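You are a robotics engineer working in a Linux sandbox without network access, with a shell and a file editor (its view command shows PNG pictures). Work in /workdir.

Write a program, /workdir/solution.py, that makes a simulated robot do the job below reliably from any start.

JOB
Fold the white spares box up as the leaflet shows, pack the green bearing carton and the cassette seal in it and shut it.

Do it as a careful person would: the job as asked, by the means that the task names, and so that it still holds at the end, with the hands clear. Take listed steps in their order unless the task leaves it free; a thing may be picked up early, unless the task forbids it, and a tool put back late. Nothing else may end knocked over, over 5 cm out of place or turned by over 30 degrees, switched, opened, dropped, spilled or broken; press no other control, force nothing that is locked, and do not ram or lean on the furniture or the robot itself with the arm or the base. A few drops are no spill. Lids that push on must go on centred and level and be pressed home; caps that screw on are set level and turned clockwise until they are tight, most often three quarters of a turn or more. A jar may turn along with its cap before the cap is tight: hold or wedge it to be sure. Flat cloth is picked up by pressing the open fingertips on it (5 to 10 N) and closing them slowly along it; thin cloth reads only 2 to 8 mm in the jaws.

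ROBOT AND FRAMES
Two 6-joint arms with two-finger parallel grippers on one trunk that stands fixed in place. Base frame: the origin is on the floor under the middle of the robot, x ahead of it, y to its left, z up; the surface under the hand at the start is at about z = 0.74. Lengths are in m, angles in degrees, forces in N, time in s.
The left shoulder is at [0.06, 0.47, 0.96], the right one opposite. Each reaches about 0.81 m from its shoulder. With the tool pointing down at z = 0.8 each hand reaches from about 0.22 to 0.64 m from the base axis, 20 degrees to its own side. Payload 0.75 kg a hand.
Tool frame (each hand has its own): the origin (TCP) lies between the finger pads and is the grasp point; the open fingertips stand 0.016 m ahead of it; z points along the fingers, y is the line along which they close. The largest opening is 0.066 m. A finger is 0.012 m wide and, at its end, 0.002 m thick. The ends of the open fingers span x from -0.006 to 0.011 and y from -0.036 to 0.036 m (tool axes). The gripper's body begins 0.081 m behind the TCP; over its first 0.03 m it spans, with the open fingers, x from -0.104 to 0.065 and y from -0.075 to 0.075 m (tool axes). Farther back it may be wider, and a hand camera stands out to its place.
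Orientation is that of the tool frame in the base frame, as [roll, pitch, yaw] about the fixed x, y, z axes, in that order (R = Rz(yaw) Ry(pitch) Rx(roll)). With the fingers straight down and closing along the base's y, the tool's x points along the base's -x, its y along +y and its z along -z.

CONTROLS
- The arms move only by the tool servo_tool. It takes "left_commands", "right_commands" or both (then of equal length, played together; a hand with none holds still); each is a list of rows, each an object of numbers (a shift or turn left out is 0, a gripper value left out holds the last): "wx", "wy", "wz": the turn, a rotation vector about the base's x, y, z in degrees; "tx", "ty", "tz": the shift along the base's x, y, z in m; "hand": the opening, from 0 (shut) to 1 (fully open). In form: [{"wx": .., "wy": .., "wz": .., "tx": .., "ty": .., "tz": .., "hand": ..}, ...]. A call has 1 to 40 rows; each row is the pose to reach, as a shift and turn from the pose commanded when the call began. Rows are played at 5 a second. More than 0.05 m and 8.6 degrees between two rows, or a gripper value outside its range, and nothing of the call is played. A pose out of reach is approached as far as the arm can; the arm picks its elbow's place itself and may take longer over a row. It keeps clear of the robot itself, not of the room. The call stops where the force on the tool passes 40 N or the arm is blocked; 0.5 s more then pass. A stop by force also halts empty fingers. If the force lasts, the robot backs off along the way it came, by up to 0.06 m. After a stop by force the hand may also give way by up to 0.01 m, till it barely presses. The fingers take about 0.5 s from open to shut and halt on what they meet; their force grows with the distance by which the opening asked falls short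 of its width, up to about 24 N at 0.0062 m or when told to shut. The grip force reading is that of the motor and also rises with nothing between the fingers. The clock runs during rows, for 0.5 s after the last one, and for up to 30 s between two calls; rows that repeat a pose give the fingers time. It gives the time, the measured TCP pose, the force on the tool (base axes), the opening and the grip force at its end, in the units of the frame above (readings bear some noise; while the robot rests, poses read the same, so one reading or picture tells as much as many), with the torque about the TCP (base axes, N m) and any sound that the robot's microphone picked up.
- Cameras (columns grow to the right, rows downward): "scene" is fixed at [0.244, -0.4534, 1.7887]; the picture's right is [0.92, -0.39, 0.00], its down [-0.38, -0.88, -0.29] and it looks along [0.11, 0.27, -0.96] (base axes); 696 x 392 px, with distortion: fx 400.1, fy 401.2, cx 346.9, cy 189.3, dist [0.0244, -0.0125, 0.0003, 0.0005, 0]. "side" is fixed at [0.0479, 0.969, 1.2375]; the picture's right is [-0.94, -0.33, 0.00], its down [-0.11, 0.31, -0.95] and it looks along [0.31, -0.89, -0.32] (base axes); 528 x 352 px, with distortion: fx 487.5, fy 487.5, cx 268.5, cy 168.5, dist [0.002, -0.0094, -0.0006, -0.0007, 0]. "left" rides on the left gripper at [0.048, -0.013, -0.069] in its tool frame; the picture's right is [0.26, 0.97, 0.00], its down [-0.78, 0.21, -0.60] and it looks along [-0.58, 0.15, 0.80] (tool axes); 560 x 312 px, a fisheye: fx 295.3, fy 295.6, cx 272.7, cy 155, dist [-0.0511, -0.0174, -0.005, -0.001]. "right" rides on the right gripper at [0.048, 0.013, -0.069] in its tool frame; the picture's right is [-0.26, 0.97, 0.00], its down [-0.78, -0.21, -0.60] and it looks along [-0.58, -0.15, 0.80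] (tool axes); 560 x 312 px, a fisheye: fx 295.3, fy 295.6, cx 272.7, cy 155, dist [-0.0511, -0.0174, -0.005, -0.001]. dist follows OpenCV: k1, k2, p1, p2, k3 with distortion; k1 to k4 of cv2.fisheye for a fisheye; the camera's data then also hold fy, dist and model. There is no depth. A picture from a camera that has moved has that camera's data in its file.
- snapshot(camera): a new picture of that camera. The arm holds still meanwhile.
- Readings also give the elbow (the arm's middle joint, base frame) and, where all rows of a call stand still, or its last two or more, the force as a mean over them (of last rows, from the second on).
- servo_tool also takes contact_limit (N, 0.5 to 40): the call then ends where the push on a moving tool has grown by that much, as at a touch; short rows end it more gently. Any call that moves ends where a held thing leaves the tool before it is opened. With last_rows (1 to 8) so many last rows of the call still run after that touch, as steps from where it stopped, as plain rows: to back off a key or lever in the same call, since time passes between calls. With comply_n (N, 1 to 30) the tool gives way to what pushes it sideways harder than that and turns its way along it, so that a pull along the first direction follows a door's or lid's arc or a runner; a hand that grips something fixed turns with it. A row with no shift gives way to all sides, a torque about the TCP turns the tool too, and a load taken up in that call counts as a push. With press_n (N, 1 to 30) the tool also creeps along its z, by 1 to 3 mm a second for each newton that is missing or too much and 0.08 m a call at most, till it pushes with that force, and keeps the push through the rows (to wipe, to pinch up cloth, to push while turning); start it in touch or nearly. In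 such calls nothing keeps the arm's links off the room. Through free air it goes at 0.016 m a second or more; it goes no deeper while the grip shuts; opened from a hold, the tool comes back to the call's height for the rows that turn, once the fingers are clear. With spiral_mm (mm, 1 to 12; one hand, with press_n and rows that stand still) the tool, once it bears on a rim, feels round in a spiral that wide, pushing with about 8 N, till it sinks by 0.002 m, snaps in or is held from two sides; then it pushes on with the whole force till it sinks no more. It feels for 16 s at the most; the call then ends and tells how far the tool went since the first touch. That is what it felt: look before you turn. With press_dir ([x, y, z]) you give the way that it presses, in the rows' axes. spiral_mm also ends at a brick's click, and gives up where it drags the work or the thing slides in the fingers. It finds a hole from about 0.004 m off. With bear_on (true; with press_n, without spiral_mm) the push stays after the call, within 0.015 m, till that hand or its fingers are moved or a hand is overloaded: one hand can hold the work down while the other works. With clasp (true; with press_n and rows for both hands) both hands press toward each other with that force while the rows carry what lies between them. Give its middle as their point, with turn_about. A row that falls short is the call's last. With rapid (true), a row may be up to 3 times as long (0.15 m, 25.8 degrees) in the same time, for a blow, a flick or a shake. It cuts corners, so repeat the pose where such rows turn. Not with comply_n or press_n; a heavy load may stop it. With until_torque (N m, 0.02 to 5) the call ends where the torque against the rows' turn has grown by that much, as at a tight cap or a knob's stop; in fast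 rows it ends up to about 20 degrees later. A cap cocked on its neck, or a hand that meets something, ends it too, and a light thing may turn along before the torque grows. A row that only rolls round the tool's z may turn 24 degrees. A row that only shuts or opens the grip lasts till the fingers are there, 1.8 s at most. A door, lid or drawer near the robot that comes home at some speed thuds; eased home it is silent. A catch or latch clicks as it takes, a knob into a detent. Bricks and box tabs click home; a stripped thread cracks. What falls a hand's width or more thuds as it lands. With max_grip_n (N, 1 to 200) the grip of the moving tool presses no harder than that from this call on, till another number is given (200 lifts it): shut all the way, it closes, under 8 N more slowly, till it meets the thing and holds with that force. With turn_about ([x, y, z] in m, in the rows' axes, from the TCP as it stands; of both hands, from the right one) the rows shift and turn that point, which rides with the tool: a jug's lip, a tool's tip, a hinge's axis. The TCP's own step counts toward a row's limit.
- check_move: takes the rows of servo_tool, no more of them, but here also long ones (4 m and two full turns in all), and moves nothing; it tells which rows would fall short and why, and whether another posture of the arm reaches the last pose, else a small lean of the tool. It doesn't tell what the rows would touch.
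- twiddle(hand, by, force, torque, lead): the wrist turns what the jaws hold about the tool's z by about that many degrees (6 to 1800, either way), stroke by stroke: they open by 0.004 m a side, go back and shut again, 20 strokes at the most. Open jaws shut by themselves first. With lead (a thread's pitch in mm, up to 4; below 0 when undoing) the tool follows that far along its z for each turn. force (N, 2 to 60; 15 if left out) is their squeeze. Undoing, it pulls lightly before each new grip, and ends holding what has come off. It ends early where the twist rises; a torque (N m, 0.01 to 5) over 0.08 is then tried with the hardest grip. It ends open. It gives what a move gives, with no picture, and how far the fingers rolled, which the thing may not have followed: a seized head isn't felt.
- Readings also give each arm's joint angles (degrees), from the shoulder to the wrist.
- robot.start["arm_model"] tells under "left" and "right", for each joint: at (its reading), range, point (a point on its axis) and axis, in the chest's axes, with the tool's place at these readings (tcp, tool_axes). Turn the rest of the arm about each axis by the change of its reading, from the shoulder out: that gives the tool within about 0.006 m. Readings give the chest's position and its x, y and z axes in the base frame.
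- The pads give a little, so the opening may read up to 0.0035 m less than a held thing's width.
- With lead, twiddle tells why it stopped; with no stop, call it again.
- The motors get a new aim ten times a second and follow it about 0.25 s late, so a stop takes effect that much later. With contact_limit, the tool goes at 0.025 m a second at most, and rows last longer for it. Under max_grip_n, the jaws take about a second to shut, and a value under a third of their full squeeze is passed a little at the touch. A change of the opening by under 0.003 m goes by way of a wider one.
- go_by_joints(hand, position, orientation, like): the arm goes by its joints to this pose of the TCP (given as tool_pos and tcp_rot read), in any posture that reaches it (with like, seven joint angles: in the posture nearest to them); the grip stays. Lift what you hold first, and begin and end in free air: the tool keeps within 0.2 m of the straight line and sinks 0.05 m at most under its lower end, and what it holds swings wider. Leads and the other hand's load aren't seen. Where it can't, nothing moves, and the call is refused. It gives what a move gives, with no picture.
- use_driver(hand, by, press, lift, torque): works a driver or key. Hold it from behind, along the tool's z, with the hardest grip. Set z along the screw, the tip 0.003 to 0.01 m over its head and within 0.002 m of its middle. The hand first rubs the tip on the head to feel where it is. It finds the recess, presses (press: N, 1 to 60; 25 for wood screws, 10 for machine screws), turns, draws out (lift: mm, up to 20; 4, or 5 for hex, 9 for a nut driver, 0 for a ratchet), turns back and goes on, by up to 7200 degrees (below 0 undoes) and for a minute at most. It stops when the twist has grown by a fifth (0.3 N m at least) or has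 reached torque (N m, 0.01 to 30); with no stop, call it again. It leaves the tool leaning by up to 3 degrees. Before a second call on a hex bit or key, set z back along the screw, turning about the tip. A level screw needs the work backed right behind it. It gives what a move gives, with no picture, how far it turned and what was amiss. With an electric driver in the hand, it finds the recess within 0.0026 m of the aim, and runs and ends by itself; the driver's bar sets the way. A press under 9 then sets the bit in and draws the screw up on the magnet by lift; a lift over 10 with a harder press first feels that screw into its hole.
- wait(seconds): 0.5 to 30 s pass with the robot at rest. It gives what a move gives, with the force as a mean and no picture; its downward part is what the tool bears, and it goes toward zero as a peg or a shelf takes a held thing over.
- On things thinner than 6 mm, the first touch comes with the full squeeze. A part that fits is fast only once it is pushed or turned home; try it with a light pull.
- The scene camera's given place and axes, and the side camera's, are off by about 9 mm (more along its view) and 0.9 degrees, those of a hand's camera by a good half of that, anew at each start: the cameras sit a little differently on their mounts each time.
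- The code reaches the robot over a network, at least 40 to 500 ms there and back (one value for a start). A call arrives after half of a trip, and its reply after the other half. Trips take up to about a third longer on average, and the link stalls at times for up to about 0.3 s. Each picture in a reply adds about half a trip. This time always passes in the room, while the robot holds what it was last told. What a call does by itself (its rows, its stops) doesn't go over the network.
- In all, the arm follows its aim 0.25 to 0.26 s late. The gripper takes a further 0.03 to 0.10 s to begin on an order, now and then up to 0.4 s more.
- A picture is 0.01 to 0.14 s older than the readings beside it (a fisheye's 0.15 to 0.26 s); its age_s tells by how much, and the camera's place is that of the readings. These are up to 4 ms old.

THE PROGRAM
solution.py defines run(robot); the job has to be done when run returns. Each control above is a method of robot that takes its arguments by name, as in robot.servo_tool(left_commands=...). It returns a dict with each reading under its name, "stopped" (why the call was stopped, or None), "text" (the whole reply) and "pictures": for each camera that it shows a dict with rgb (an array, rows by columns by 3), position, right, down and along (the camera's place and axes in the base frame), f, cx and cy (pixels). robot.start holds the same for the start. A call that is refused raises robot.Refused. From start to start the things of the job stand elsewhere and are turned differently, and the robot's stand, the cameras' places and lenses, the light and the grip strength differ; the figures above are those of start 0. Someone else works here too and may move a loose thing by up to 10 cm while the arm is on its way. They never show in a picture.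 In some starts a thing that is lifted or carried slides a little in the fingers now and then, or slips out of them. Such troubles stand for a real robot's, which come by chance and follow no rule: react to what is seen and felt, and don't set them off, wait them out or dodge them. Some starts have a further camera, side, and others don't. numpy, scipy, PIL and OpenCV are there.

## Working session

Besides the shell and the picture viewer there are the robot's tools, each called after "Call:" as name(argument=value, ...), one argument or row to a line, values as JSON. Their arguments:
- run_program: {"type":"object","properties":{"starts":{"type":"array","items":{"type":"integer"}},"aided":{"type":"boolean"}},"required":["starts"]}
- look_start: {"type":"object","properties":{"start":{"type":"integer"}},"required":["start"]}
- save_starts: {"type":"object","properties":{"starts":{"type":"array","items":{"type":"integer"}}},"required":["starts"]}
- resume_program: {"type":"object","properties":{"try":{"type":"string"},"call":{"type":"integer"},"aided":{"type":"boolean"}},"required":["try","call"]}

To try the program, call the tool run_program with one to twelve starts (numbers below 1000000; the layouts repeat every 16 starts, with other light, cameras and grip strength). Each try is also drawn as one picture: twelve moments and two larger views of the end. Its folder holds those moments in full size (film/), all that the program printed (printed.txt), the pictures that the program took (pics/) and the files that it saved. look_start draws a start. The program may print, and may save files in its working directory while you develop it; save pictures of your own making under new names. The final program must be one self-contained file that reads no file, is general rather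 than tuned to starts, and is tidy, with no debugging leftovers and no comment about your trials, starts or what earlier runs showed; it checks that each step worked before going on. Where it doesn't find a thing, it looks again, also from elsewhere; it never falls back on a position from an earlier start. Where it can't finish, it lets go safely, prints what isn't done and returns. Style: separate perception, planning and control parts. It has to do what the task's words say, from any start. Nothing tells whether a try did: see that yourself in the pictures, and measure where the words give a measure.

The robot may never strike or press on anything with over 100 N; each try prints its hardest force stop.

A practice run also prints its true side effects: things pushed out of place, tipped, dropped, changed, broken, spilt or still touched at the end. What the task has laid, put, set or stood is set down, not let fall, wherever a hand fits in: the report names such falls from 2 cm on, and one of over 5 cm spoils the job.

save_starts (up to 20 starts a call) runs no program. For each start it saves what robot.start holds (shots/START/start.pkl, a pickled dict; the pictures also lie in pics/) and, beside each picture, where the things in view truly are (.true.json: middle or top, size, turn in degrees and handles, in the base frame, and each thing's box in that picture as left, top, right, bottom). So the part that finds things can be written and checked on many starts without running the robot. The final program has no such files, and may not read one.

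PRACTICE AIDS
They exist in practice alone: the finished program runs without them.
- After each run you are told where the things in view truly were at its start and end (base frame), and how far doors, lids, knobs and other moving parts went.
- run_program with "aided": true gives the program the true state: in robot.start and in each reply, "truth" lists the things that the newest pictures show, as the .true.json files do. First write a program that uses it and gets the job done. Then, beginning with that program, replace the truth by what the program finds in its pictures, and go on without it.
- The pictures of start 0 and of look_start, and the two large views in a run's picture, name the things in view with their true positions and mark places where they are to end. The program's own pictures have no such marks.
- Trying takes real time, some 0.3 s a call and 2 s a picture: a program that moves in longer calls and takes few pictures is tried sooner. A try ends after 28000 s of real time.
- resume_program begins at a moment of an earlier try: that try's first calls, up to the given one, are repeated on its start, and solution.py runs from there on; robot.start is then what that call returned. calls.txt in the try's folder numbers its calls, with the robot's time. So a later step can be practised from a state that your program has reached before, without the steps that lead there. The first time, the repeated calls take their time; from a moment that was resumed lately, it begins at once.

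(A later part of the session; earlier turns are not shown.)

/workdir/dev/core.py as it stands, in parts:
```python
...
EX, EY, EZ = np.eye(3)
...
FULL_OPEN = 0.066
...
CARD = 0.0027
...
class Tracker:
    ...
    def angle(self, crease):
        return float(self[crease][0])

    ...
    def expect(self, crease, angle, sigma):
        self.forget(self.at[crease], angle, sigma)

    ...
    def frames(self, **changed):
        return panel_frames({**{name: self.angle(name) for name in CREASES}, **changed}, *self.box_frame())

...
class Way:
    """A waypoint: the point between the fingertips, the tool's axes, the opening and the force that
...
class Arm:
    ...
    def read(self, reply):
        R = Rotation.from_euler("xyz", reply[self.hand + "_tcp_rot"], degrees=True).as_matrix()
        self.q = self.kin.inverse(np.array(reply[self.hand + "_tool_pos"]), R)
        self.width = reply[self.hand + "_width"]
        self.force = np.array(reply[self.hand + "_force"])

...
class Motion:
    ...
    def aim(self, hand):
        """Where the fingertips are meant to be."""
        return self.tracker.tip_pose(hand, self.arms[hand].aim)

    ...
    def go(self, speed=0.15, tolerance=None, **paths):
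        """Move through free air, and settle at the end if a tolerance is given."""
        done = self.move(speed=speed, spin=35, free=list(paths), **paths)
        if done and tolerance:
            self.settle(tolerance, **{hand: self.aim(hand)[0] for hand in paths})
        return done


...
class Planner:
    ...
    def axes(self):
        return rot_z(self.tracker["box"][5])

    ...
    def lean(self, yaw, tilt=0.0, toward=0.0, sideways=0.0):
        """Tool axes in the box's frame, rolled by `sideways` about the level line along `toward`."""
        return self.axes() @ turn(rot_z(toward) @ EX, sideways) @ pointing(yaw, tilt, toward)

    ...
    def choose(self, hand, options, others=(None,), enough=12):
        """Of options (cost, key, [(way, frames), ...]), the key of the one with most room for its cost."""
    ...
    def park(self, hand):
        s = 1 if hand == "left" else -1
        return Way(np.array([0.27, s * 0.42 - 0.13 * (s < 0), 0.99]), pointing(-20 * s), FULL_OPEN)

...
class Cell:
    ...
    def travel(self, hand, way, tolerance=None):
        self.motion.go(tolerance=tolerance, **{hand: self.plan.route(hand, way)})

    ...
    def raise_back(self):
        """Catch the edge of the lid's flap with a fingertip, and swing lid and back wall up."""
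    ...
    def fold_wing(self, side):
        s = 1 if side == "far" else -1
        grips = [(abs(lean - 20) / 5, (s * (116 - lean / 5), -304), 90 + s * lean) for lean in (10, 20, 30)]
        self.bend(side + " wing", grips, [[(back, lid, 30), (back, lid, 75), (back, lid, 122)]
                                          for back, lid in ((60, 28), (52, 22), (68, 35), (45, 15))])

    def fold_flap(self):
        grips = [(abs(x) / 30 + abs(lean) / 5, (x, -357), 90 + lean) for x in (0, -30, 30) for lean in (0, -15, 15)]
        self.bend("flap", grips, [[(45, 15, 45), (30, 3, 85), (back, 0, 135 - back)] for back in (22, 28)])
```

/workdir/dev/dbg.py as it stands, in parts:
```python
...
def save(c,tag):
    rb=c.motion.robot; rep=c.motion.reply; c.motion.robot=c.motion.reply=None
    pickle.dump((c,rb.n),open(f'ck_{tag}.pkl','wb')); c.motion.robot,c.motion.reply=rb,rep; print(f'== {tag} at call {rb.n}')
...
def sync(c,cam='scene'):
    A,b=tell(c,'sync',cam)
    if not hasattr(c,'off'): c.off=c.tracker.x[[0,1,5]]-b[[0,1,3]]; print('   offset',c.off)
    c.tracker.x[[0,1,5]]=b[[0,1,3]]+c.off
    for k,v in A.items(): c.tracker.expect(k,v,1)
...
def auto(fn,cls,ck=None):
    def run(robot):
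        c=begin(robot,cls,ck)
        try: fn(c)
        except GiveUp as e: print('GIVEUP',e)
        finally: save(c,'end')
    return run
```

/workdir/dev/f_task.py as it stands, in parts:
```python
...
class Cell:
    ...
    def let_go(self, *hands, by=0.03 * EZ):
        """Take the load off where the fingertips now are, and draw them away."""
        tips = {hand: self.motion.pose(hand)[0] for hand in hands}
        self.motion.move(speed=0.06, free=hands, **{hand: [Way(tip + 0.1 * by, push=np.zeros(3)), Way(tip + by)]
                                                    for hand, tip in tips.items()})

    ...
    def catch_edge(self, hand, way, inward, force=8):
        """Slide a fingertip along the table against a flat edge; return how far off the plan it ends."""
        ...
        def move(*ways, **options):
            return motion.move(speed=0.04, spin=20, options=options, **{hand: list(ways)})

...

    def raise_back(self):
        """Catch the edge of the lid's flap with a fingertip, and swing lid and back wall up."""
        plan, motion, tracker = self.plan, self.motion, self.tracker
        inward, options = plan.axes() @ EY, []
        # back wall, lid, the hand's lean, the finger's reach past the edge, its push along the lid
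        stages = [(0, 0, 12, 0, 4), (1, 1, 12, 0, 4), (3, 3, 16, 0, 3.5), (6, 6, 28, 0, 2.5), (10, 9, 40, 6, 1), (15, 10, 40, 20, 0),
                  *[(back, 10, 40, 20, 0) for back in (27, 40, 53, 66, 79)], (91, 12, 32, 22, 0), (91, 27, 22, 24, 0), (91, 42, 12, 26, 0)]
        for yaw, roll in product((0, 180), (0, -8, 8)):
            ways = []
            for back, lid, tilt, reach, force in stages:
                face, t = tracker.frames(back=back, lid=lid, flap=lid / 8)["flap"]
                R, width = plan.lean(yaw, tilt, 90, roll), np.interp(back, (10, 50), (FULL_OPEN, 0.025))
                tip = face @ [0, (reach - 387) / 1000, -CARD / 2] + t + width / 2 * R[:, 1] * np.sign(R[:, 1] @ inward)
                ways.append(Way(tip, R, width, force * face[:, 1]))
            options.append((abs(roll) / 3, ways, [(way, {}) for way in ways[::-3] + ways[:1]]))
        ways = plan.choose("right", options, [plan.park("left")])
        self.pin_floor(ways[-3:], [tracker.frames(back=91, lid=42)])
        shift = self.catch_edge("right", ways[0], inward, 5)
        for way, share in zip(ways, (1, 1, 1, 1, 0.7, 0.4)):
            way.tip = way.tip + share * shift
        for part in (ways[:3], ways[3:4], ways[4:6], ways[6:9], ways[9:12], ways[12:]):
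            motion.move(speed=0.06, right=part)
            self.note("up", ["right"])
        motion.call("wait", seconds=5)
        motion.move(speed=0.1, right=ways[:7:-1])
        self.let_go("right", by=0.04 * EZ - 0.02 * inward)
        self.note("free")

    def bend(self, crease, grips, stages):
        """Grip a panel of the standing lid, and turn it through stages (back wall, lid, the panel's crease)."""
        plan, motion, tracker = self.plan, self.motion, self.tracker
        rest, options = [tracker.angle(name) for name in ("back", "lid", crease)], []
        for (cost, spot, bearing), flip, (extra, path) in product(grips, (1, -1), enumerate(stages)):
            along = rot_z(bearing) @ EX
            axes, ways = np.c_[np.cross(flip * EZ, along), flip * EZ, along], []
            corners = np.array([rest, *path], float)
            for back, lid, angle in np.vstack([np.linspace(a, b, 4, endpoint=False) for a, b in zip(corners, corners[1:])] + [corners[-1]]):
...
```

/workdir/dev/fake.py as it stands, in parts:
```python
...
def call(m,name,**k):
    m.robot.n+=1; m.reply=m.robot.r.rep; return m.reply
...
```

```bash
cd /workdir; cat dev/dbg.py dev/fake.py dev/build.py dev/tools.py tmp/x.py; ls runs/035_start11; tail -60 runs/035_start11/solution.py 2>/dev/null
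```

```text
# ---- development aids
import pickle, time
np.set_printoptions(precision=4,suppress=True,linewidth=170)
TRUE={'front wall':'front','wall top':'rim','inner wall':'inner','back wall':'back','lid':'lid','lid flap':'flap','left side':'far','right side':'near','left front ear':'far front ear','right front ear':'near front ear','left back ear':'far back ear','right back ear':'near back ear','left lid wing':'far wing','right lid wing':'near wing'}
def things(o):
    t=o.get('truth',[]); return t['things'] if isinstance(t,dict) else t
def true_angles(o): return {TRUE[t['name'][17:]]:t['now'] for t in things(o) if t['name'][17:] in TRUE}
def true_box(o):
    for t in things(o):
        if t['name']=='white spares box': return np.array([*t['centre'],wrap(t['yaw']-180),t['tilt']])
def short(n): return ''.join(w[0] for w in n.split()) if ' ' in n else n
def overlay(tr,cam,scale=1):
    im=cv2.resize(cam.rgb[...,::-1].copy(),None,fx=scale,fy=scale,interpolation=cv2.INTER_CUBIC)
    idx,px,mark,w=cam.marks
    for u,a,m in zip(px,cam.agree,mark): cv2.circle(im,tuple(((u+.5)*scale-.5).round().astype(int)),1,{'outline':(0,255,0),'line':(255,255,0),'shade':(255,0,0)}[m] if a else (0,0,255),-1 if scale>1 else 0)
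    return im
class Logged:
    def __init__(s,robot,n=0): s.r=robot; s.start=robot.start; s.Refused=robot.Refused; s.n=n; s.log=[]
    def __getattr__(s,name):
        def f(**k):
            o=getattr(s.r,name)(**k); s.n+=1
            if name!='check_move' and (o.get('stopped') or any(w in o['text'] for w in('sound','reach','heard','click'))): print('   !',s.n,(o.get('stopped') or '')[:80],[l[:90] for l in o['text'].split('\n') if not l.startswith(('left_','right_','chest','time','stop')) and 'joints allow' not in l])
            return o
        return f
import glob,os
_fit=Tracker.fit_box
VERB=[1]
def _fit2(s,cam,reach,without=()):
    r=_fit(s,cam,reach,without)
    if VERB[0]:
        n=CUR[0].motion.robot.n if CUR else 0
        if VERB[0]>1 or r[1]<0.6: print(f'   {n} fit {cam.name} {r[0]} {r[1]:.2f}')
        cv2.imwrite(f'ov_{n:03d}_{cam.name}.jpg',overlay(s,cam,2))
    return r
Tracker.fit_box=_fit2
CUR=[]
def save(c,tag):
    rb=c.motion.robot; rep=c.motion.reply; c.motion.robot=c.motion.reply=None
    pickle.dump((c,rb.n),open(f'ck_{tag}.pkl','wb')); c.motion.robot,c.motion.reply=rb,rep; print(f'== {tag} at call {rb.n}')
class _U(pickle.Unpickler):
    def find_class(s,m,n): return globals()[n] if n in globals() and not m.startswith(('numpy','scipy','builtins')) else super().find_class(m,n)
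def _dumps_ok():
    import sys,types
    m=Tracker.__module__
    if m not in sys.modules or not hasattr(sys.modules[m],'Tracker'):
        mod=types.ModuleType('solx'); mod.__dict__.update(globals()); sys.modules['solx']=mod
        for v in list(globals().values()):
            if isinstance(v,type) and v.__module__==m: v.__module__='solx'
def begin(robot,cls,ck=None):
    _dumps_ok(); CUR.clear()
    if ck:
        run_,tag=ck; c,n=_U(open(glob.glob(f'/workdir/runs/{run_}*/ck_{tag}.pkl')[0],'rb')).load(); c.__class__=cls
        c.motion.robot=Logged(robot,n); c.motion.reply=robot.start
    else: c=cls(Logged(robot))
    CUR.append(c); return c
def where(c,tag='',hands=HANDS):
    s=f'{c.motion.robot.n:3d} {tag}'
    for h in hands:
        p=c.plan.local(c.motion.pose(h)[0]); a=c.plan.local(c.motion.aim(h)[0]); s+=f' | {h[0]} {p.round(1)} e{(p-a).round(1)} F{c.arms[h].force.round()} w{c.arms[h].width*1e3:.0f}'
    A=true_angles(c.motion.reply); b=true_box(c.motion.reply)
    if A: s+=' '+' '.join(f'{short(k)}={v:.0f}' for k,v in sorted(A.items()) if abs(v)>1.6)+(f' [{b[0]*1e3:.0f} {b[1]*1e3:.0f} {b[2]*1e3:.0f} {b[3]:.0f} {b[4]:.0f}]' if b is not None else '')
    print(s)
def tell(c,tag='',cam='scene'):
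    o=c.motion.call('snapshot',camera=cam); A=true_angles(o); b=true_box(o)
    print(f'{c.motion.robot.n:3d} {tag} TRUE',{short(k):v for k,v in sorted(A.items()) if abs(v)>1.6},b); return A,b
def gap(c,L,R,wl=0.,wr=FULL_OPEN):
    B=[]
    for h,(tip,Rm),w in(('left',L,wl),('right',R,wr)):
        b=hand_balls(h,w); B.append(np.c_[tip+(b[:,:3]-[0,0,TIP_AHEAD])@Rm.T,b[:,3]])
    return (np.linalg.norm(B[0][:,None,:3]-B[1][None,:,:3],axis=2)-B[0][:,None,3]-B[1][None,:,3]).min()
def sync(c,cam='scene'):
    A,b=tell(c,'sync',cam)
    if not hasattr(c,'off'): c.off=c.tracker.x[[0,1,5]]-b[[0,1,3]]; print('   offset',c.off)
    c.tracker.x[[0,1,5]]=b[[0,1,3]]+c.off
    for k,v in A.items(): c.tracker.expect(k,v,1)
Cell.note=lambda c,tag,hands=HANDS: where(c,tag,hands)
_choose=Planner.choose
def _choose2(s,hand,options,*a,**k):
    t=time.time()
    try: r=_choose(s,hand,options,*a,**k)
    except GiveUp:
        print('    choose',hand,'failed',s.least_room)
        other=np.vstack([s.other_balls(hand,w) for w in (a[0] if a else k.get('others',(None,)))])
        res=sorted(((min(rs:=[s.room(hand,s.joints(hand,w),w.width,other,f,True) for w,f in p]),i,rs,p) for i,(_,_,p) in enumerate(options)),key=lambda e:-e[0])
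        for _,i,rs,p in res[:3]:
            j=int(np.argmin(rs)); print('      option',i,np.round(rs),'worst q',s.joints(hand,p[j][0]).round(),'tip',s.local(p[j][0].tip).round())
        raise
    w=s.least_room
    if callable(r): r0=r; d=r.__defaults__; print(f'    choose {hand} room {w:.0f} {d}'); return r
    way=r if isinstance(r,Way) else r[0] if isinstance(r,(list,tuple)) and isinstance(r[0],Way) else None
    d=''
    if way is not None:
        R=s.axes().T@way.R; d=f'tip {s.local(way.tip).round()} tilt {np.degrees(np.arccos(-R[2,2])):.0f} to {bearing_of(R[:,2]):.0f} bracket {bearing_of(-R[:,0]):.0f}'
    print(f'    choose {hand} room {w:.0f} {d} ({time.time()-t:.1f}s)'); return r
Planner.choose=_choose2
def auto(fn,cls,ck=None):
    def run(robot):
        c=begin(robot,cls,ck)
        try: fn(c)
        except GiveUp as e: print('GIVEUP',e)
        finally: save(c,'end')
    return run
"""Kinematic stand-in for the robot: checks plans offline. usage: fake.py  (runs solution.py's main with a perfect robot)"""
import sys,pickle,runpy,numpy as np,os
from scipy.spatial.transform import Rotation
os.chdir('/workdir/tmp')
G={'__name__':'solx'}; import types; mod=types.ModuleType('solx'); sys.modules['solx']=mod; G=mod.__dict__
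exec(compile(open('/workdir/solution.py').read(),'solution.py','exec'),G)
class Fake:
    class Refused(Exception): pass
    def __init__(s): s.start=pickle.load(open('/workdir/shots/11/start.pkl','rb')); s.rep={k:v for k,v in s.start.items() if k!='truth'}; s.rep['text']=''; s.rep['stopped']=None
    def __getattr__(s,name):
        return lambda **k: s.rep
def call(m,name,**k):
    m.robot.n+=1; m.reply=m.robot.r.rep; return m.reply
def send(m,plans,options):
    m.robot.n+=1
    for h,p in plans.items():
        a=m.arms[h]; a.aim,a.lag,a.aim_width,a.push,a.told=p[-1]; a.q=a.aim.copy(); a.width=a.aim_width
    return True
G['Motion'].call=call; G['Motion'].send=send
G['sync']=lambda c,*a,**k:None; G['tell']=lambda *a,**k:None; G['save']=lambda *a:None
G['Cell'].note=lambda *a,**k:None
def cal(c):
    c.tracker.x[[0,1,5]]=eval(os.environ.get('BOX','[0.476,-0.253,-9]'))
    c.motion.go(**{h:[c.plan.park(h)] for h in G['HANDS']})
G['Cell'].calibrate=cal
_b=G['begin']
def begin(robot,cls,ck=None):
    c=_b(robot,cls,ck); c.motion.reply=robot.rep; return c
G['begin']=begin
G['run'](Fake())
import sys,glob
parts=sorted(glob.glob('/workdir/dev/[a-f]_*.py'))
src=''.join(open(p).read() for p in parts)
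open('/workdir/dev/core.py','w').write(src)
if len(sys.argv)>1 and sys.argv[1]=='final': open('/workdir/solution.py','w').write(src.rstrip()+'\n')
elif len(sys.argv)>1: open('/workdir/solution.py','w').write(src+open('/workdir/dev/dbg.py').read()+open(sys.argv[1]).read())
import json,glob,os,pickle,sys
import numpy as np,cv2
sys.path.insert(0,'/workdir/dev')
from base import *
def rundir(n): return glob.glob(f'/workdir/runs/{int(n):03d}_*')[0]
def loadcam(path):
    d=json.load(open(path[:-4]+'.json')); d['rgb']=cv2.imread(path)[...,::-1].copy(); return Cam(d)
def pics(n,cam='*'): return sorted(glob.glob(rundir(n)+f'/pics/*_{cam}.png'))
def montage(ims,cols,out,scale=1,labels=None):
    ims=[cv2.imread(i) if isinstance(i,str) else i for i in ims]
    ims=[cv2.resize(i,None,fx=scale,fy=scale,interpolation=cv2.INTER_CUBIC if scale>1 else cv2.INTER_AREA) for i in ims]
    H=max(i.shape[0] for i in ims); W=max(i.shape[1] for i in ims); rows=-(-len(ims)//cols)
    M=np.zeros((rows*H,cols*W,3),np.uint8)
    for k,i in enumerate(ims):
        y,x=k//cols*H,k%cols*W; M[y:y+i.shape[0],x:x+i.shape[1]]=i
        if labels: cv2.putText(M,str(labels[k]),(x+4,y+16),0,0.5,(0,255,255),1)
    cv2.imwrite(out,M)
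if __name__=='__main__':
    n=sys.argv[1]; cam=sys.argv[2]; cols=int(sys.argv[3]); sc=float(sys.argv[4]); P=pics(n,cam)
    if len(sys.argv)>5: P=eval('P['+sys.argv[5]+']')
    montage(P,cols,'/workdir/tmp/a.png',sc,[os.path.basename(p)[:-4] for p in P])
def main(c):
    plan,m=c.plan,c.motion
    for k,v in (('front',89.5),('rim',82),('inner',97),('near',89),('far',89)): c.tracker.expect(k,v,2)
    c.travel('left',plan.park('left')); c.travel('right',plan.park('right')); sync(c)
    c.raise_back()
    for k,v in (('back',52),('lid',21)): c.tracker.expect(k,v,2)
    sync(c); save(c,'back')
    c.fold_wing('far'); sync(c); c.fold_wing('near'); sync(c); save(c,'wings'); c.fold_flap()
run=auto(main,Cell,('035','end'))
calls.txt
ck_end.pkl
film
film.png
pics
printed.txt
solution.py
    for h in hands:
        p=c.plan.local(c.motion.pose(h)[0]); a=c.plan.local(c.motion.aim(h)[0]); s+=f' | {h[0]} {p.round(1)} e{(p-a).round(1)} F{c.arms[h].force.round()} w{c.arms[h].width*1e3:.0f}'
    A=true_angles(c.motion.reply); b=true_box(c.motion.reply)
    if A: s+=' '+' '.join(f'{short(k)}={v:.0f}' for k,v in sorted(A.items()) if abs(v)>1.6)+(f' [{b[0]*1e3:.0f} {b[1]*1e3:.0f} {b[2]*1e3:.0f} {b[3]:.0f} {b[4]:.0f}]' if b is not None else '')
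    print(s)
def tell(c,tag='',cam='scene'):
    o=c.motion.call('snapshot',camera=cam); A=true_angles(o); b=true_box(o)
    print(f'{c.motion.robot.n:3d} {tag} TRUE',{short(k):v for k,v in sorted(A.items()) if abs(v)>1.6},b); return A,b
def gap(c,L,R,wl=0.,wr=FULL_OPEN):
    B=[]
    for h,(tip,Rm),w in(('left',L,wl),('right',R,wr)):
        b=hand_balls(h,w); B.append(np.c_[tip+(b[:,:3]-[0,0,TIP_AHEAD])@Rm.T,b[:,3]])
    return (np.linalg.norm(B[0][:,None,:3]-B[1][None,:,:3],axis=2)-B[0][:,None,3]-B[1][None,:,3]).min()
def sync(c,cam='scene'):
    A,b=tell(c,'sync',cam)
    if not hasattr(c,'off'): c.off=c.tracker.x[[0,1,5]]-b[[0,1,3]]; print('   offset',c.off)
    c.tracker.x[[0,1,5]]=b[[0,1,3]]+c.off
    for k,v in A.items(): c.tracker.expect(k,v,1)
Cell.note=lambda c,tag,hands=HANDS: where(c,tag,hands)
_choose=Planner.choose
def _choose2(s,hand,options,*a,**k):
    t=time.time()
    try: r=_choose(s,hand,options,*a,**k)
    except GiveUp:
        print('    choose',hand,'failed',s.least_room)
        other=np.vstack([s.other_balls(hand,w) for w in (a[0] if a else k.get('others',(None,)))])
        res=sorted(((min(rs:=[s.room(hand,s.joints(hand,w),w.width,other,f,True) for w,f in p]),i,rs,p) for i,(_,_,p) in enumerate(options)),key=lambda e:-e[0])
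        for _,i,rs,p in res[:3]:
            j=int(np.argmin(rs)); print('      option',i,np.round(rs),'worst q',s.joints(hand,p[j][0]).round(),'tip',s.local(p[j][0].tip).round())
        raise
    w=s.least_room
    if callable(r): r0=r; d=r.__defaults__; print(f'    choose {hand} room {w:.0f} {d}'); return r
    way=r if isinstance(r,Way) else r[0] if isinstance(r,(list,tuple)) and isinstance(r[0],Way) else None
    d=''
    if way is not None:
        R=s.axes().T@way.R; d=f'tip {s.local(way.tip).round()} tilt {np.degrees(np.arccos(-R[2,2])):.0f} to {bearing_of(R[:,2]):.0f} bracket {bearing_of(-R[:,0]):.0f}'
    print(f'    choose {hand} room {w:.0f} {d} ({time.time()-t:.1f}s)'); return r
Planner.choose=_choose2
def auto(fn,cls,ck=None):
    def run(robot):
        c=begin(robot,cls,ck)
        try: fn(c)
        except GiveUp as e: print('GIVEUP',e)
        finally: save(c,'end')
    return run
def main(c):
    plan,m=c.plan,c.motion
    for k,v in (('front',90),('rim',58),('inner',121),('near',88),('far',88)): c.tracker.expect(k,v,2)
    c.let_go('right',by=0.06*EZ)
    way=plan.pin('right',[plan.at(x,96.5,56.5) for x in (55,70,85,-55,-70,-85)])
    c.hover('right',way)
    m.move(speed=.04,right=[Way(way.tip)]); c.note('touch')
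    for f in (8,14,19,23):
        if not m.move(right=[Way(push=-f*EZ)]): break
        c.note(f'p{f}')
    for w in (.004,.006,.008,.010):
        m.move(left=[Way(width=w),Way(),Way()]); c.note(f'w{w} {m.reply["left_grasp_force"]}')
    m.move(left=[Way(width=0),Way(),Way()]); c.note('shut')
    c.roll_off()
run=auto(main,Cell,('034','shut'))
```

View /workdir/runs/035_start11/film.png

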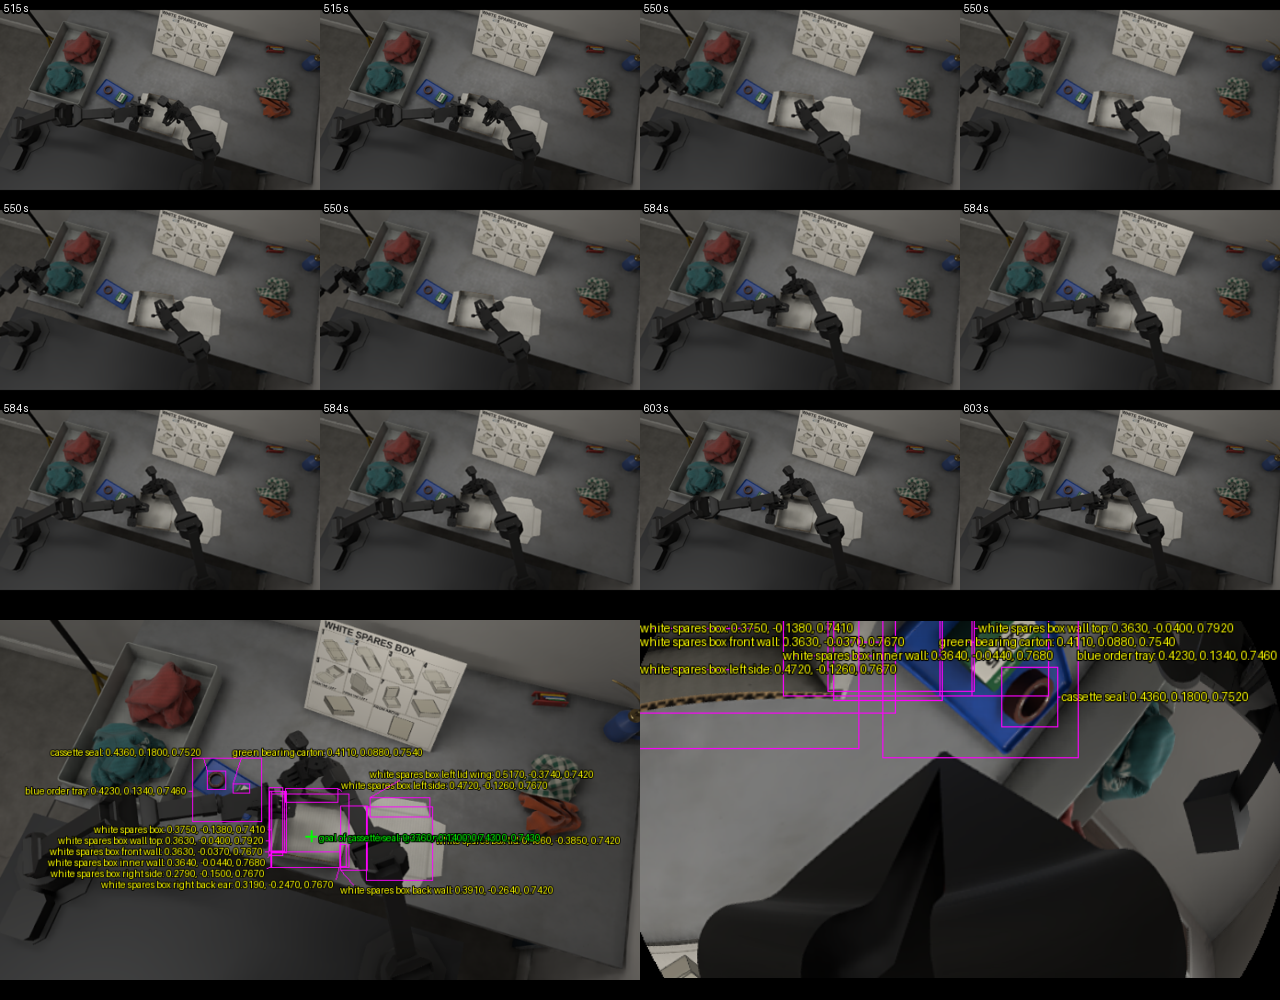

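```bash
cd /workdir; cat runs/035_start11/printed.txt; tail -45 runs/031_start11/solution.py; grep -n "def roll_over" -A42 runs/031_start11/solution.py | head -80
```

```text
    choose right room -0 tip [ 87. 100.  60.] tilt 43 to 91 bracket 33 (0.8s)
242 touch | l [-1.1 95.8 14.8] e[-1.1 -2.8  1. ] F[-0.  6.  8.] w8 | r [ 86.1 100.   62.8] e[-1.2  0.   3.2] F[1. 0. 3.] w0 far=88 fbe=76 ffe=90 front=90 inner=120 near=88 nbe=84 nfe=90 rim=60 [381 -130 742 8 0]
243 p8 | l [-2.5 94.8 14.6] e[-2.5 -3.9  0.8] F[-0.  4.  6.] w8 | r [82.6 99.7 61.2] e[-4.7 -0.2  1.5] F[ 3.  3. 14.] w0 far=88 fbe=76 ffe=90 front=90 inner=120 near=88 nbe=84 nfe=90 rim=60 [380 -131 742 8 0]
244 p14 | l [-4.  93.8 14.7] e[-4.  -4.8  0.9] F[-0.  3.  5.] w8 | r [81.2 98.4 60.9] e[-6.1 -1.5  1.3] F[ 3.  8. 21.] w0 far=88 fbe=76 ffe=90 front=90 inner=119 near=88 nbe=84 nfe=90 rim=60 [378 -132 741 8 0]
245 p19 | l [-4.1 93.6 14.6] e[-4.1 -5.   0.8] F[0. 3. 5.] w8 | r [80.7 98.2 60.4] e[-6.6 -1.7  0.8] F[ 3. 11. 28.] w0 far=88 fbe=76 ffe=90 front=90 inner=119 near=88 nbe=84 nfe=90 rim=60 [378 -132 741 8 0]
246 p23 | l [-4.2 93.3 14.8] e[-4.3 -5.4  1. ] F[1. 3. 4.] w8 | r [80.4 97.7 60.1] e[-7.  -2.2  0.5] F[ 8. 15. 35.] w0 far=88 fbe=76 ffe=90 front=90 inner=119 near=88 nbe=84 nfe=90 rim=61 [377 -132 741 7 0]
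247 w0.004 18.7 | l [-4.4 93.2 14.7] e[-4.4 -5.4  0.9] F[0. 3. 6.] w8 | r [80.3 97.6 60.1] e[-7.  -2.3  0.4] F[ 8. 16. 34.] w0 far=88 fbe=76 ffe=90 front=90 inner=119 near=88 nbe=84 nfe=90 rim=61 [377 -133 741 7 0]
248 w0.006 11.3 | l [-4.4 93.1 14.5] e[-4.4 -5.5  0.7] F[-2.  6.  4.] w9 | r [80.1 97.3 59.9] e[-7.2 -2.6  0.3] F[ 8. 14. 34.] w0 far=88 fbe=76 ffe=90 front=90 inner=117 near=88 nbe=84 nfe=90 rim=63 [377 -133 741 7 0]
249 w0.008 5.3 | l [-4.6 93.  13.6] e[-4.7 -5.6 -0.2] F[-2.  7.  3.] w9 | r [80.  97.1 59.6] e[-7.4 -2.8 -0. ] F[ 4. 12. 34.] w0 far=88 fbe=76 ffe=90 front=90 inner=110 near=88 nbe=84 nfe=90 rim=70 [377 -133 741 7 0]
   ! 250  ['heard: click, click']
250 w0.01 0.6 | l [-11.7  92.4   9.6] e[-11.7  -6.3  -4.2] F[1. 0. 2.] w10 | r [79.5 95.9 59. ] e[-7.8 -4.  -0.6] F[ 4. 11. 34.] w0 far=89 fbe=76 ffe=90 front=90 inner=100 near=89 nbe=84 nfe=90 rim=80 [377 -133 741 7 0]
251 shut | l [-11.7  92.3   9.5] e[-11.7  -6.3  -4.3] F[ 0. -1.  4.] w8 | r [79.  95.7 58.9] e[-8.3 -4.3 -0.7] F[ 6. 11. 34.] w0 far=89 fbe=76 ffe=90 front=90 inner=100 near=89 nbe=84 nfe=90 rim=80 [377 -134 741 7 0]
253 free | l [  3.6 102.5  62.9] e[2.5 1.4 4.3] F[ 0. -1. -6.] w50 | r [ 81.5  96.6 112.2] e[2.5 1.2 3.4] F[-0.  1. -6.] w0 far=89 fbe=76 ffe=90 front=90 inner=97 near=89 nbe=84 nfe=90 rim=82 [375 -138 741 7 0]
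== end at call 253
    c.tracker.x[[0,1,5]]=b[[0,1,3]]+c.off
    for k,v in A.items(): c.tracker.expect(k,v,1)
Cell.note=lambda c,tag,hands=HANDS: where(c,tag,hands)
_choose=Planner.choose
def _choose2(s,hand,options,*a,**k):
    t=time.time()
    try: r=_choose(s,hand,options,*a,**k)
    except GiveUp:
        print('    choose',hand,'failed',s.least_room)
        other=np.vstack([s.other_balls(hand,w) for w in (a[0] if a else k.get('others',(None,)))])
        res=sorted(((min(rs:=[s.room(hand,s.joints(hand,w),w.width,other,f,True) for w,f in p]),i,rs,p) for i,(_,_,p) in enumerate(options)),key=lambda e:-e[0])
        for _,i,rs,p in res[:3]:
            j=int(np.argmin(rs)); print('      option',i,np.round(rs),'worst q',s.joints(hand,p[j][0]).round(),'tip',s.local(p[j][0].tip).round())
        raise
    w=s.least_room
    if callable(r): r0=r; d=r.__defaults__; print(f'    choose {hand} room {w:.0f} {d}'); return r
    way=r if isinstance(r,Way) else r[0] if isinstance(r,(list,tuple)) and isinstance(r[0],Way) else None
    d=''
    if way is not None:
        R=s.axes().T@way.R; d=f'tip {s.local(way.tip).round()} tilt {np.degrees(np.arccos(-R[2,2])):.0f} to {bearing_of(R[:,2]):.0f} bracket {bearing_of(-R[:,0]):.0f}'
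    print(f'    choose {hand} room {w:.0f} {d} ({time.time()-t:.1f}s)'); return r
Planner.choose=_choose2
def auto(fn,cls,ck=None):
    def run(robot):
        c=begin(robot,cls,ck)
        try: fn(c)
        except GiveUp as e: print('GIVEUP',e)
        finally: save(c,'end')
    return run
def main(c):
    sync(c); plan=c.plan
    c.shift_box(np.array([.41,-.24,0])); sync(c)
    c.travel('right',plan.park('right')); save(c,'st2')
    for ears,spots in((('far back ear','near back ear','far front ear'),[(-70,190),(-60,135)]),(('near front ear',),[(70,192),(40,192)])):
        ways=c.plan_ear(ears[-1],'right',[plan.park('left')])
        c.press(12,left=plan.pin('left',[plan.at(*p,TOP) for p in spots],[None]+ways[::3]))
        for ear in ears: c.fold_ear(ear,'right')
        c.let_go('left'); sync(c)
    c.travel('left',plan.park('left')); save(c,'ears')
    c.raise_front(); c.tracker.expect('front',50,5)
    c.travel('left',plan.park('left')); sync(c)
    c.slide_held(c.grip,np.array([.375,-.13,0]))
    c.travel('right',plan.park('right')); sync(c); save(c,'st3')
    c.roll_over()
run=auto(main,Cell,('026','end'))
1235:    def roll_over(self):
1236-        """One finger rolls the inner wall over and down, the other backs the front wall, and they close."""
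1237-        plan, motion, tracker, lever = self.plan, self.motion, self.tracker, 33
1238-        rest = tracker.angle("front")
1239-        # front wall's angle, bend over the rim, the hand's lean, its push inward and downward
1240-        stages = [(rest - 12, 0, 22, 0, 0), (rest, 0, 22, 0, 0), ((rest + 90) / 2, 0, 22, 1, 0), (90, 0, 22, 2, 0),
1241-                  (91, 15, 22, 4, 1), (91, 30, 22, 4, 3), (90, 50, 22, 2, 6), (88, 70, 22, 0, 7), (88, 90, 22, 0, 7),
1242-                  (89, 110, 18, 1, 7), (90, 130, 10, 2, 6), (90, 150, 4, 3, 4), (90, 165, 0, 3, 3), (90, 180, 0, 3, 3)]
1243-        options = []
1244-        for along, yaw, roll in product((0, -15, -30), (0, 180), (0, 8, 16, 24)):
1245-            ways = []
1246-            for front, bend, tilt, inward, down in stages:
1247-                face, t = panel_frames({"front": front, "rim": bend / 2, "inner": bend / 2}, t=EZ * CARD / 2)["inner"]
1248-                if bend:
1249-                    tip = 1000 * (face @ [0, (158 + lever) / 1000, -CARD / 2] + t) + [0, 2 * max(np.cos(bend * RAD), 0), 0]
1250-                else:
1251-                    tip = 1000 * (face @ [0, 0.2055, -CARD / 2] + t) + [0, 2, lever - 47.5]
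1252-                R = plan.lean(yaw, tilt, -90, roll)
1253-                width = 48 if bend <= 90 else (103.5 - tip[1]) / np.cos(tilt * RAD)
1254-                across = R[:, 1] * np.sign(R[:, 1] @ plan.axes() @ EY)
1255-                ways.append(Way(plan.at(along, *tip[1:]) + across * width / 2000, R,
1256-                                (width - np.clip((bend - 90) / 15, 0, 4)) / 1000, plan.axes() @ [0, -inward, -down]))
1257-            options.append((abs(along) / 10 + roll / 4, ways, [(ways[i], {}) for i in (0, 3, 8, 11, 13)]))
1258-        ways = plan.choose("left", options, [plan.park("right")])
1259-        self.press(18, right=plan.pin("right", [plan.at(0, y, TOP) for y in (20, 0, -20, -40)], ways[3::2]))
1260-        self.hover("left", ways[0], 0.04)
1261-        motion.move(speed=0.06, left=ways[:4], right=[Way(push=plan.axes() @ [0, 1, -18])])
1262-        self.note("up", ["left"])
1263-        for part in (ways[4:6], ways[6:7], ways[7:8], ways[8:9], ways[9:10], ways[10:11], ways[11:12], ways[12:13], ways[13:]):
1264-            if not motion.move(speed=0.04, left=part):
1265-                break
1266-            self.note("roll", ["left"])
1267-        else:
1268-            motion.move(left=[Way(width=0.0), Way(), Way(), Way()])
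1269-        self.note("shut", ["left"])
1270-        motion.move(left=[Way(push=0 * EZ), Way(width=0.045), Way()])
1271-        self.let_go(*HANDS, by=0.05 * EZ)
1272-        self.note("free")
1273-# ---- development aids
1274-import pickle, time
1275-np.set_printoptions(precision=4,suppress=True,linewidth=170)
1276-TRUE={'front wall':'front','wall top':'rim','inner wall':'inner','back wall':'back','lid':'lid','lid flap':'flap','left side':'far','right side':'near','left front ear':'far front ear','right front ear':'near front ear','left back ear':'far back ear','right back ear':'near back ear','left lid wing':'far wing','right lid wing':'near wing'}
1277-def things(o):
```

```bash
cd /workdir; cat > tmp/x.py <<'EOF'
def main(c):
    plan,m=c.plan,c.motion
    for k,v in (('front',89.5),('rim',82),('inner',97),('near',89),('far',89)): c.tracker.expect(k,v,2)
    m.go(right=[Way(m.aim('right')[0]+[0.02,-0.08,0.05])])
    c.travel('right',plan.park('right')); c.travel('left',plan.park('left')); sync(c); save(c,'parked')
    c.raise_back()
    for k,v in (('back',52),('lid',21)): c.tracker.expect(k,v,2)
    sync(c); save(c,'back')
    c.fold_wing('far'); sync(c); c.fold_wing('near'); sync(c); save(c,'wings'); c.fold_flap()
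run=auto(main,Cell,('035','end'))
EOF
python dev/build.py tmp/x.py; python dev/fake.py
```

```text
    choose right room 12 tip [  -0. -355.    7.] tilt 12 to 90 bracket -0 (0.0s)
    choose left room 5 tip [-6. 28.  5.] tilt 30 to -44 bracket 175 (0.4s)
    choose right room 12 tip [ 124. -192.  239.] tilt 19 to 121 bracket 4 (0.0s)
    choose right room 12 tip [-131. -191.  236.] tilt 26 to 38 bracket -7 (0.0s)
    choose right room 12 tip [   0. -209.  290.] tilt 17 to 90 bracket -0 (0.0s)
```

Call:
resume_program(
  try="035_start11",
  call=253,
  aided=true,
)

```text
start 11: the program ran to its end; ended at 665 s after 24 calls; force stops 0; side effects: spares box is still touched; picture: runs/036_start11/film.png
truly, at the start (base frame, m): white spares box middle [0.476, -0.253, 0.741], turned 171.0 degrees; green bearing carton middle [0.411, 0.088, 0.754], turned -12.0 degrees; white spares box inside top [0.475, -0.254, 0.743], turned 171.0 degrees; cassette seal middle [0.436, 0.18, 0.752], turned 165.0 degrees; white spares box back wall middle [0.455, -0.378, 0.741], turned to -0.0 degrees (shut 90.0, open 0.0); white spares box right side middle [0.356, -0.233, 0.741], turned to 0.0 degrees (shut 90.0, open 0.0); white spares box right back ear middle [0.335, -0.357, 0.741], turned to 0.0 degrees (shut 90.0, open 0.0); white spares box left side middle [0.596, -0.273, 0.741], turned to 0.0 degrees (shut 90.0, open 0.0); white spares box left back ear middle [0.575, -0.397, 0.741], turned to 0.0 degrees (shut 90.0, open 0.0); white spares box lid middle [0.435, -0.498, 0.741], turned to 0.0 degrees (shut 90.0, open 0.0); white spares box front wall middle [0.496, -0.128, 0.741], turned to -0.0 degrees (shut 90.0, open 0.0); blue order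 tray middle [0.423, 0.134, 0.746], turned -15.0 degrees; white spares box right lid wing middle [0.324, -0.483, 0.741], turned to 0.0 degrees (shut 90.0, open 0.0); white spares box right front ear middle [0.377, -0.107, 0.741], turned to -0.0 degrees (shut 90.0, open 0.0); white spares box wall top middle [0.501, -0.1, 0.741], turned to -0.0 degrees (shut 90.0, open 0.0); white spares box left lid wing middle [0.545, -0.519, 0.741], turned to 0.0 degrees (shut 90.0, open 0.0)
truly, at the end (base frame, m): white spares box middle [0.377, -0.136, 0.741], turned -171.0 degrees; green bearing carton middle [0.411, 0.088, 0.754], turned -12.0 degrees; white spares box inside top [0.378, -0.138, 0.743], turned -171.0 degrees; cassette seal middle [0.436, 0.18, 0.752], turned 165.0 degrees; white spares box inner wall middle [0.363, -0.042, 0.768], turned to 97.2 degrees (shut 90.0, open 0.0); white spares box front wall middle [0.362, -0.035, 0.767], turned to 89.5 degrees (shut 90.0, open 0.0); white spares box wall top middle [0.362, -0.039, 0.792], turned to 81.9 degrees (shut 90.0, open 0.0); white spares box right front ear middle [0.296, -0.049, 0.767], turned to 89.6 degrees (shut 90.0, open 0.0); white spares box right side middle [0.282, -0.151, 0.767], turned to 88.9 degrees (shut 90.0, open 0.0); white spares box left side middle [0.473, -0.121, 0.767], turned to 88.9 degrees (shut 90.0, open 0.0); white spares box right back ear middle [0.324, -0.246, 0.767], turned to 84.0 degrees (shut 90.0, open 0.0); white spares box left back ear middle [0.462, -0.229, 0.767], turned to 75.8 degrees (shut 90.0, open 0.0); white spares box back wall middle [0.397, -0.261, 0.741], turned to 0.0 degrees (shut 90.0, open 0.0); white spares box lid flap middle [0.432, -0.49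, 0.795], turned to 1.3 degrees (shut 90.0, open 0.0); white spares box lid middle [0.415, -0.378, 0.766], turned to 14.4 degrees (shut 90.0, open 0.0); blue order tray middle [0.423, 0.134, 0.746], turned -15.0 degrees
truly, parts that move: white spares box back wall turns from 90 (shut) to 0 (open) degrees: -0 at the start, -0.5 to 7.1 on the way, 0 at the end; white spares box right side turns from 90 (shut) to 0 (open) degrees: 0 at the start, 0 to 88.9 on the way, 88.9 at the end; white spares box right back ear turns from 90 (shut) to 0 (open) degrees: 0 at the start, 0 to 84.1 on the way, 84 at the end; white spares box left side turns from 90 (shut) to 0 (open) degrees: 0 at the start, 0 to 88.9 on the way, 88.9 at the end; white spares box left back ear turns from 90 (shut) to 0 (open) degrees: 0 at the start, 0 to 75.9 on the way, 75.8 at the end; white spares box lid turns from 90 (shut) to 0 (open) degrees: 0 at the start, 0 to 15.4 on the way, 14.4 at the end; white spares box front wall turns from 90 (shut) to 0 (open) degrees: -0 at the start, -0 to 90.6 on the way, 89.5 at the end; white spares box right lid wing turns from 90 (shut) to 0 (open) degrees: 0 at the start, 0 to 1 on the way, 0.9 at the end
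257 sync TRUE {'fbe': 75.9, 'nbe': 84.1} [ 0.375 -0.138  0.741  7.     0.   ]
== parked at call 257
    choose right room 12 tip [  -0. -355.    7.] tilt 12 to 90 bracket -0 (0.0s)
    choose left room 5 tip [-6. 28.  5.] tilt 30 to -44 bracket 175 (0.4s)
267 in | l [-5.4 29.3  2.9] e[ 0.7  1.6 -2.4] F[ 1.  0. 21.] w0 | r [  -1.1 -353.2    8.3] e[-1.1  1.5  1. ] F[  5. -12.  -5.] w66 far=89 fbe=76 front=90 inner=97 near=89 nbe=84 rim=82 [375 -138 741 7 0]
268 up | r [  -0.8 -352.2   38.1] e[0.3 0.3 0.1] F[-0. -7. -5.] w66 back=2 far=89 fbe=76 front=90 inner=97 lid=4 near=89 nbe=84 rim=82 [375 -138 741 7 0]
269 up | r [  -0.6 -350.4   69.8] e[ 0.4  0.7 -1.8] F[-5. -4. -0.] w66 back=5 far=89 fbe=76 front=90 inner=97 lid=7 near=89 nbe=84 rim=82 [375 -138 741 7 0]
270 up | r [  -0.5 -341.9  119. ] e[ -0.1 -20.3  -5.6] F[  7. -12.  -1.] w63 back=7 far=89 fbe=76 flap=3 front=90 inner=97 lid=15 near=89 nbe=84 rim=82 [375 -138 741 7 0]
271 up | r [  13.2 -223.1  233.1] e[13.2 -2.4 -7.9] F[ 3. -0. -3.] w25 far=89 fbe=76 front=90 inner=97 lid=14 near=89 nbe=84 rim=82 [377 -136 741 9 0]
272 up | r [ 25.4 -44.2 257.9] e[25.4 -1.4 -8.3] F[-6. -3. -2.] w25 far=89 fbe=76 front=90 inner=97 lid=14 near=89 nbe=84 rim=82 [377 -136 741 9 0]
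273 up | r [ 27.   57.1 200.5] e[26.9  2.7 -6.7] F[-8. -8. -2.] w25 far=89 fbe=76 front=90 inner=97 lid=14 near=89 nbe=84 rim=82 [377 -136 741 9 0]
276 free | l [-3.9 31.   3. ] e[ 2.2  3.2 -2.3] F[ 2.  2. 20.] w0 | r [  27.3 -247.6  260.8] e[16.1 -3.1 -9.5] F[ 0.  1. -5.] w25 far=89 fbe=76 front=90 inner=97 lid=14 near=89 nbe=84 rim=82 [377 -136 741 9 0]
277 sync TRUE {'far': 88.9, 'fbe': 75.8, 'front': 89.5, 'inner': 97.2, 'lid': 14.4, 'near': 88.9, 'nbe': 84.0, 'rim': 81.9} [ 0.377 -0.136  0.741  9.     0.   ]
== back at call 277
    choose right failed -65.80479813619154
      option 4 [-66. -57.  21. -52.  18.  33.  39.  43.] worst q [-20.  93.  17.  62. 118. 151.] tip [ 124. -352.   53.]
      option 5 [-66. -57.  24.  10.  30.  40.  45.  49.] worst q [-20.  93.  17.  62. 118. 151.] tip [ 124. -352.   53.]
      option 6 [-66. -57.  14. -59.   6.  16.  25.  32.] worst q [-20.  93.  17.  62. 118. 151.] tip [ 124. -352.   53.]
GIVEUP the right hand finds no posture with enough room
== end at call 277
```

```bash
cd /workdir; python - <<'EOF'
import re
s=open('dev/f_task.py').read()
a=s.index('    def raise_back(self):'); b=s.index('    def bend(self')
s=s[:a]+'''    def start_lid(self):
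        """Catch the edge of the lid's flap with a fingertip, and give the lid's crease its first set."""
        plan, motion, tracker = self.plan, self.motion, self.tracker
        inward, options = plan.axes() @ EY, []
        stages = [(0, 0, 12, 4), (1, 1, 12, 4), (3, 3, 16, 4), (5, 8, 22, 3.5), (7, 16, 30, 3)]
        for yaw, roll in product((0, 180), (0, -8, 8)):
            ways = []
            for back, lid, tilt, force in stages:
                face, t = tracker.frames(back=back, lid=lid, flap=lid / 8)["flap"]
                R = plan.lean(yaw, tilt, 90, roll)
                tip = face @ [0, -0.387, -CARD / 2] + t + FULL_OPEN / 2 * R[:, 1] * np.sign(R[:, 1] @ inward)
                ways.append(Way(tip, R, FULL_OPEN, force * face[:, 1]))
            options.append((abs(roll) / 3, ways, [(way, {}) for way in ways[::4]]))
        ways = plan.choose("right", options, [None])
        shift = self.catch_edge("right", ways[0], inward, 5)
        for way in ways:
            way.tip = way.tip + shift
        motion.move(speed=0.06, right=ways)
        motion.call("wait", seconds=2)
        motion.move(speed=0.08, right=ways[:1:-1])
        self.let_go("right", by=-0.03 * inward)

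    def raise_back(self):
        """Take the raised flap in the jaws, and swing lid and back wall up."""
        plan, motion, tracker = self.plan, self.motion, self.tracker
        inward, options, depth = plan.axes() @ EY, [], 0.028
        rest = [tracker.angle(name) for name in ("back", "lid", "flap")]
        for yaw, roll, last in product((0, 180), (0, -8, 8), (42, 34, 26)):
            stages = [rest, (8, 15, 2), (17, 15, 4), (27, 15, 5), *[(back, 15, 0) for back in (40, 53, 66, 79, 91)], (91, last, 0)]
            ways = []
            for back, lid, flap in stages:
                face, t = tracker.frames(back=back, lid=lid, flap=flap)["flap"]
                tilt = min(90 - back - lid - flap, 43)
                R, width = plan.lean(yaw, tilt, 90, roll), 0.05 * (90 - back - lid - flap - tilt) / 30
                edge = face @ [0, -0.387, 0] + t
                ways.append(Way(edge + depth * R[:, 2] + width / 2 * R[:, 1] * np.sign(R[:, 1] @ inward), R, min(width, FULL_OPEN)))
            options.append((abs(roll) / 3 + (42 - last) / 4, ways, [(way, {}) for way in ways[::-3] + ways[:1]]))
        ways = plan.choose("right", options, [None])
        below = Way(ways[0].tip - 0.008 * EZ, ways[0].R, FULL_OPEN)
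        self.travel("right", Way(below.tip - 0.045 * inward, below.R, FULL_OPEN), 0.003)
        for part in ([below] + ways[:2], ways[2:4], ways[4:7], ways[7:9], ways[9:]):
            motion.move(speed=0.07, right=part)
            self.note("up", ["right"])
        motion.call("wait", seconds=5)
        motion.move(speed=0.1, right=[*ways[:4:-1], Way(width=0.04), Way()])
        self.let_go("right", by=-0.05 * ways[5].R[:, 2])
        self.note("free")

'''+s[b:]
open('dev/f_task.py','w').write(s)
EOF
cat > tmp/x.py <<'EOF'
def main(c):
    plan,m=c.plan,c.motion
    for k,v in (('back',0),('lid',14.4),('flap',1.3)): c.tracker.expect(k,v,2)
    c.raise_back()
    for k,v in (('back',52),('lid',21)): c.tracker.expect(k,v,2)
    sync(c); save(c,'back')
    c.fold_wing('far'); sync(c); c.fold_wing('near'); sync(c); save(c,'wings'); c.fold_flap()
run=auto(main,Cell,('036','back'))
EOF
python dev/build.py tmp/x.py; python dev/fake.py
```

```text
    choose right room 12 tip [   0. -341.   58.] tilt 43 to 90 bracket -0 (0.0s)
    choose right room 12 tip [ 124. -192.  238.] tilt 19 to 121 bracket 4 (0.0s)
    choose right room 12 tip [-131. -191.  236.] tilt 26 to 38 bracket -7 (0.0s)
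    choose right room 12 tip [   0. -207.  290.] tilt 16 to 90 bracket -0 (0.0s)
```

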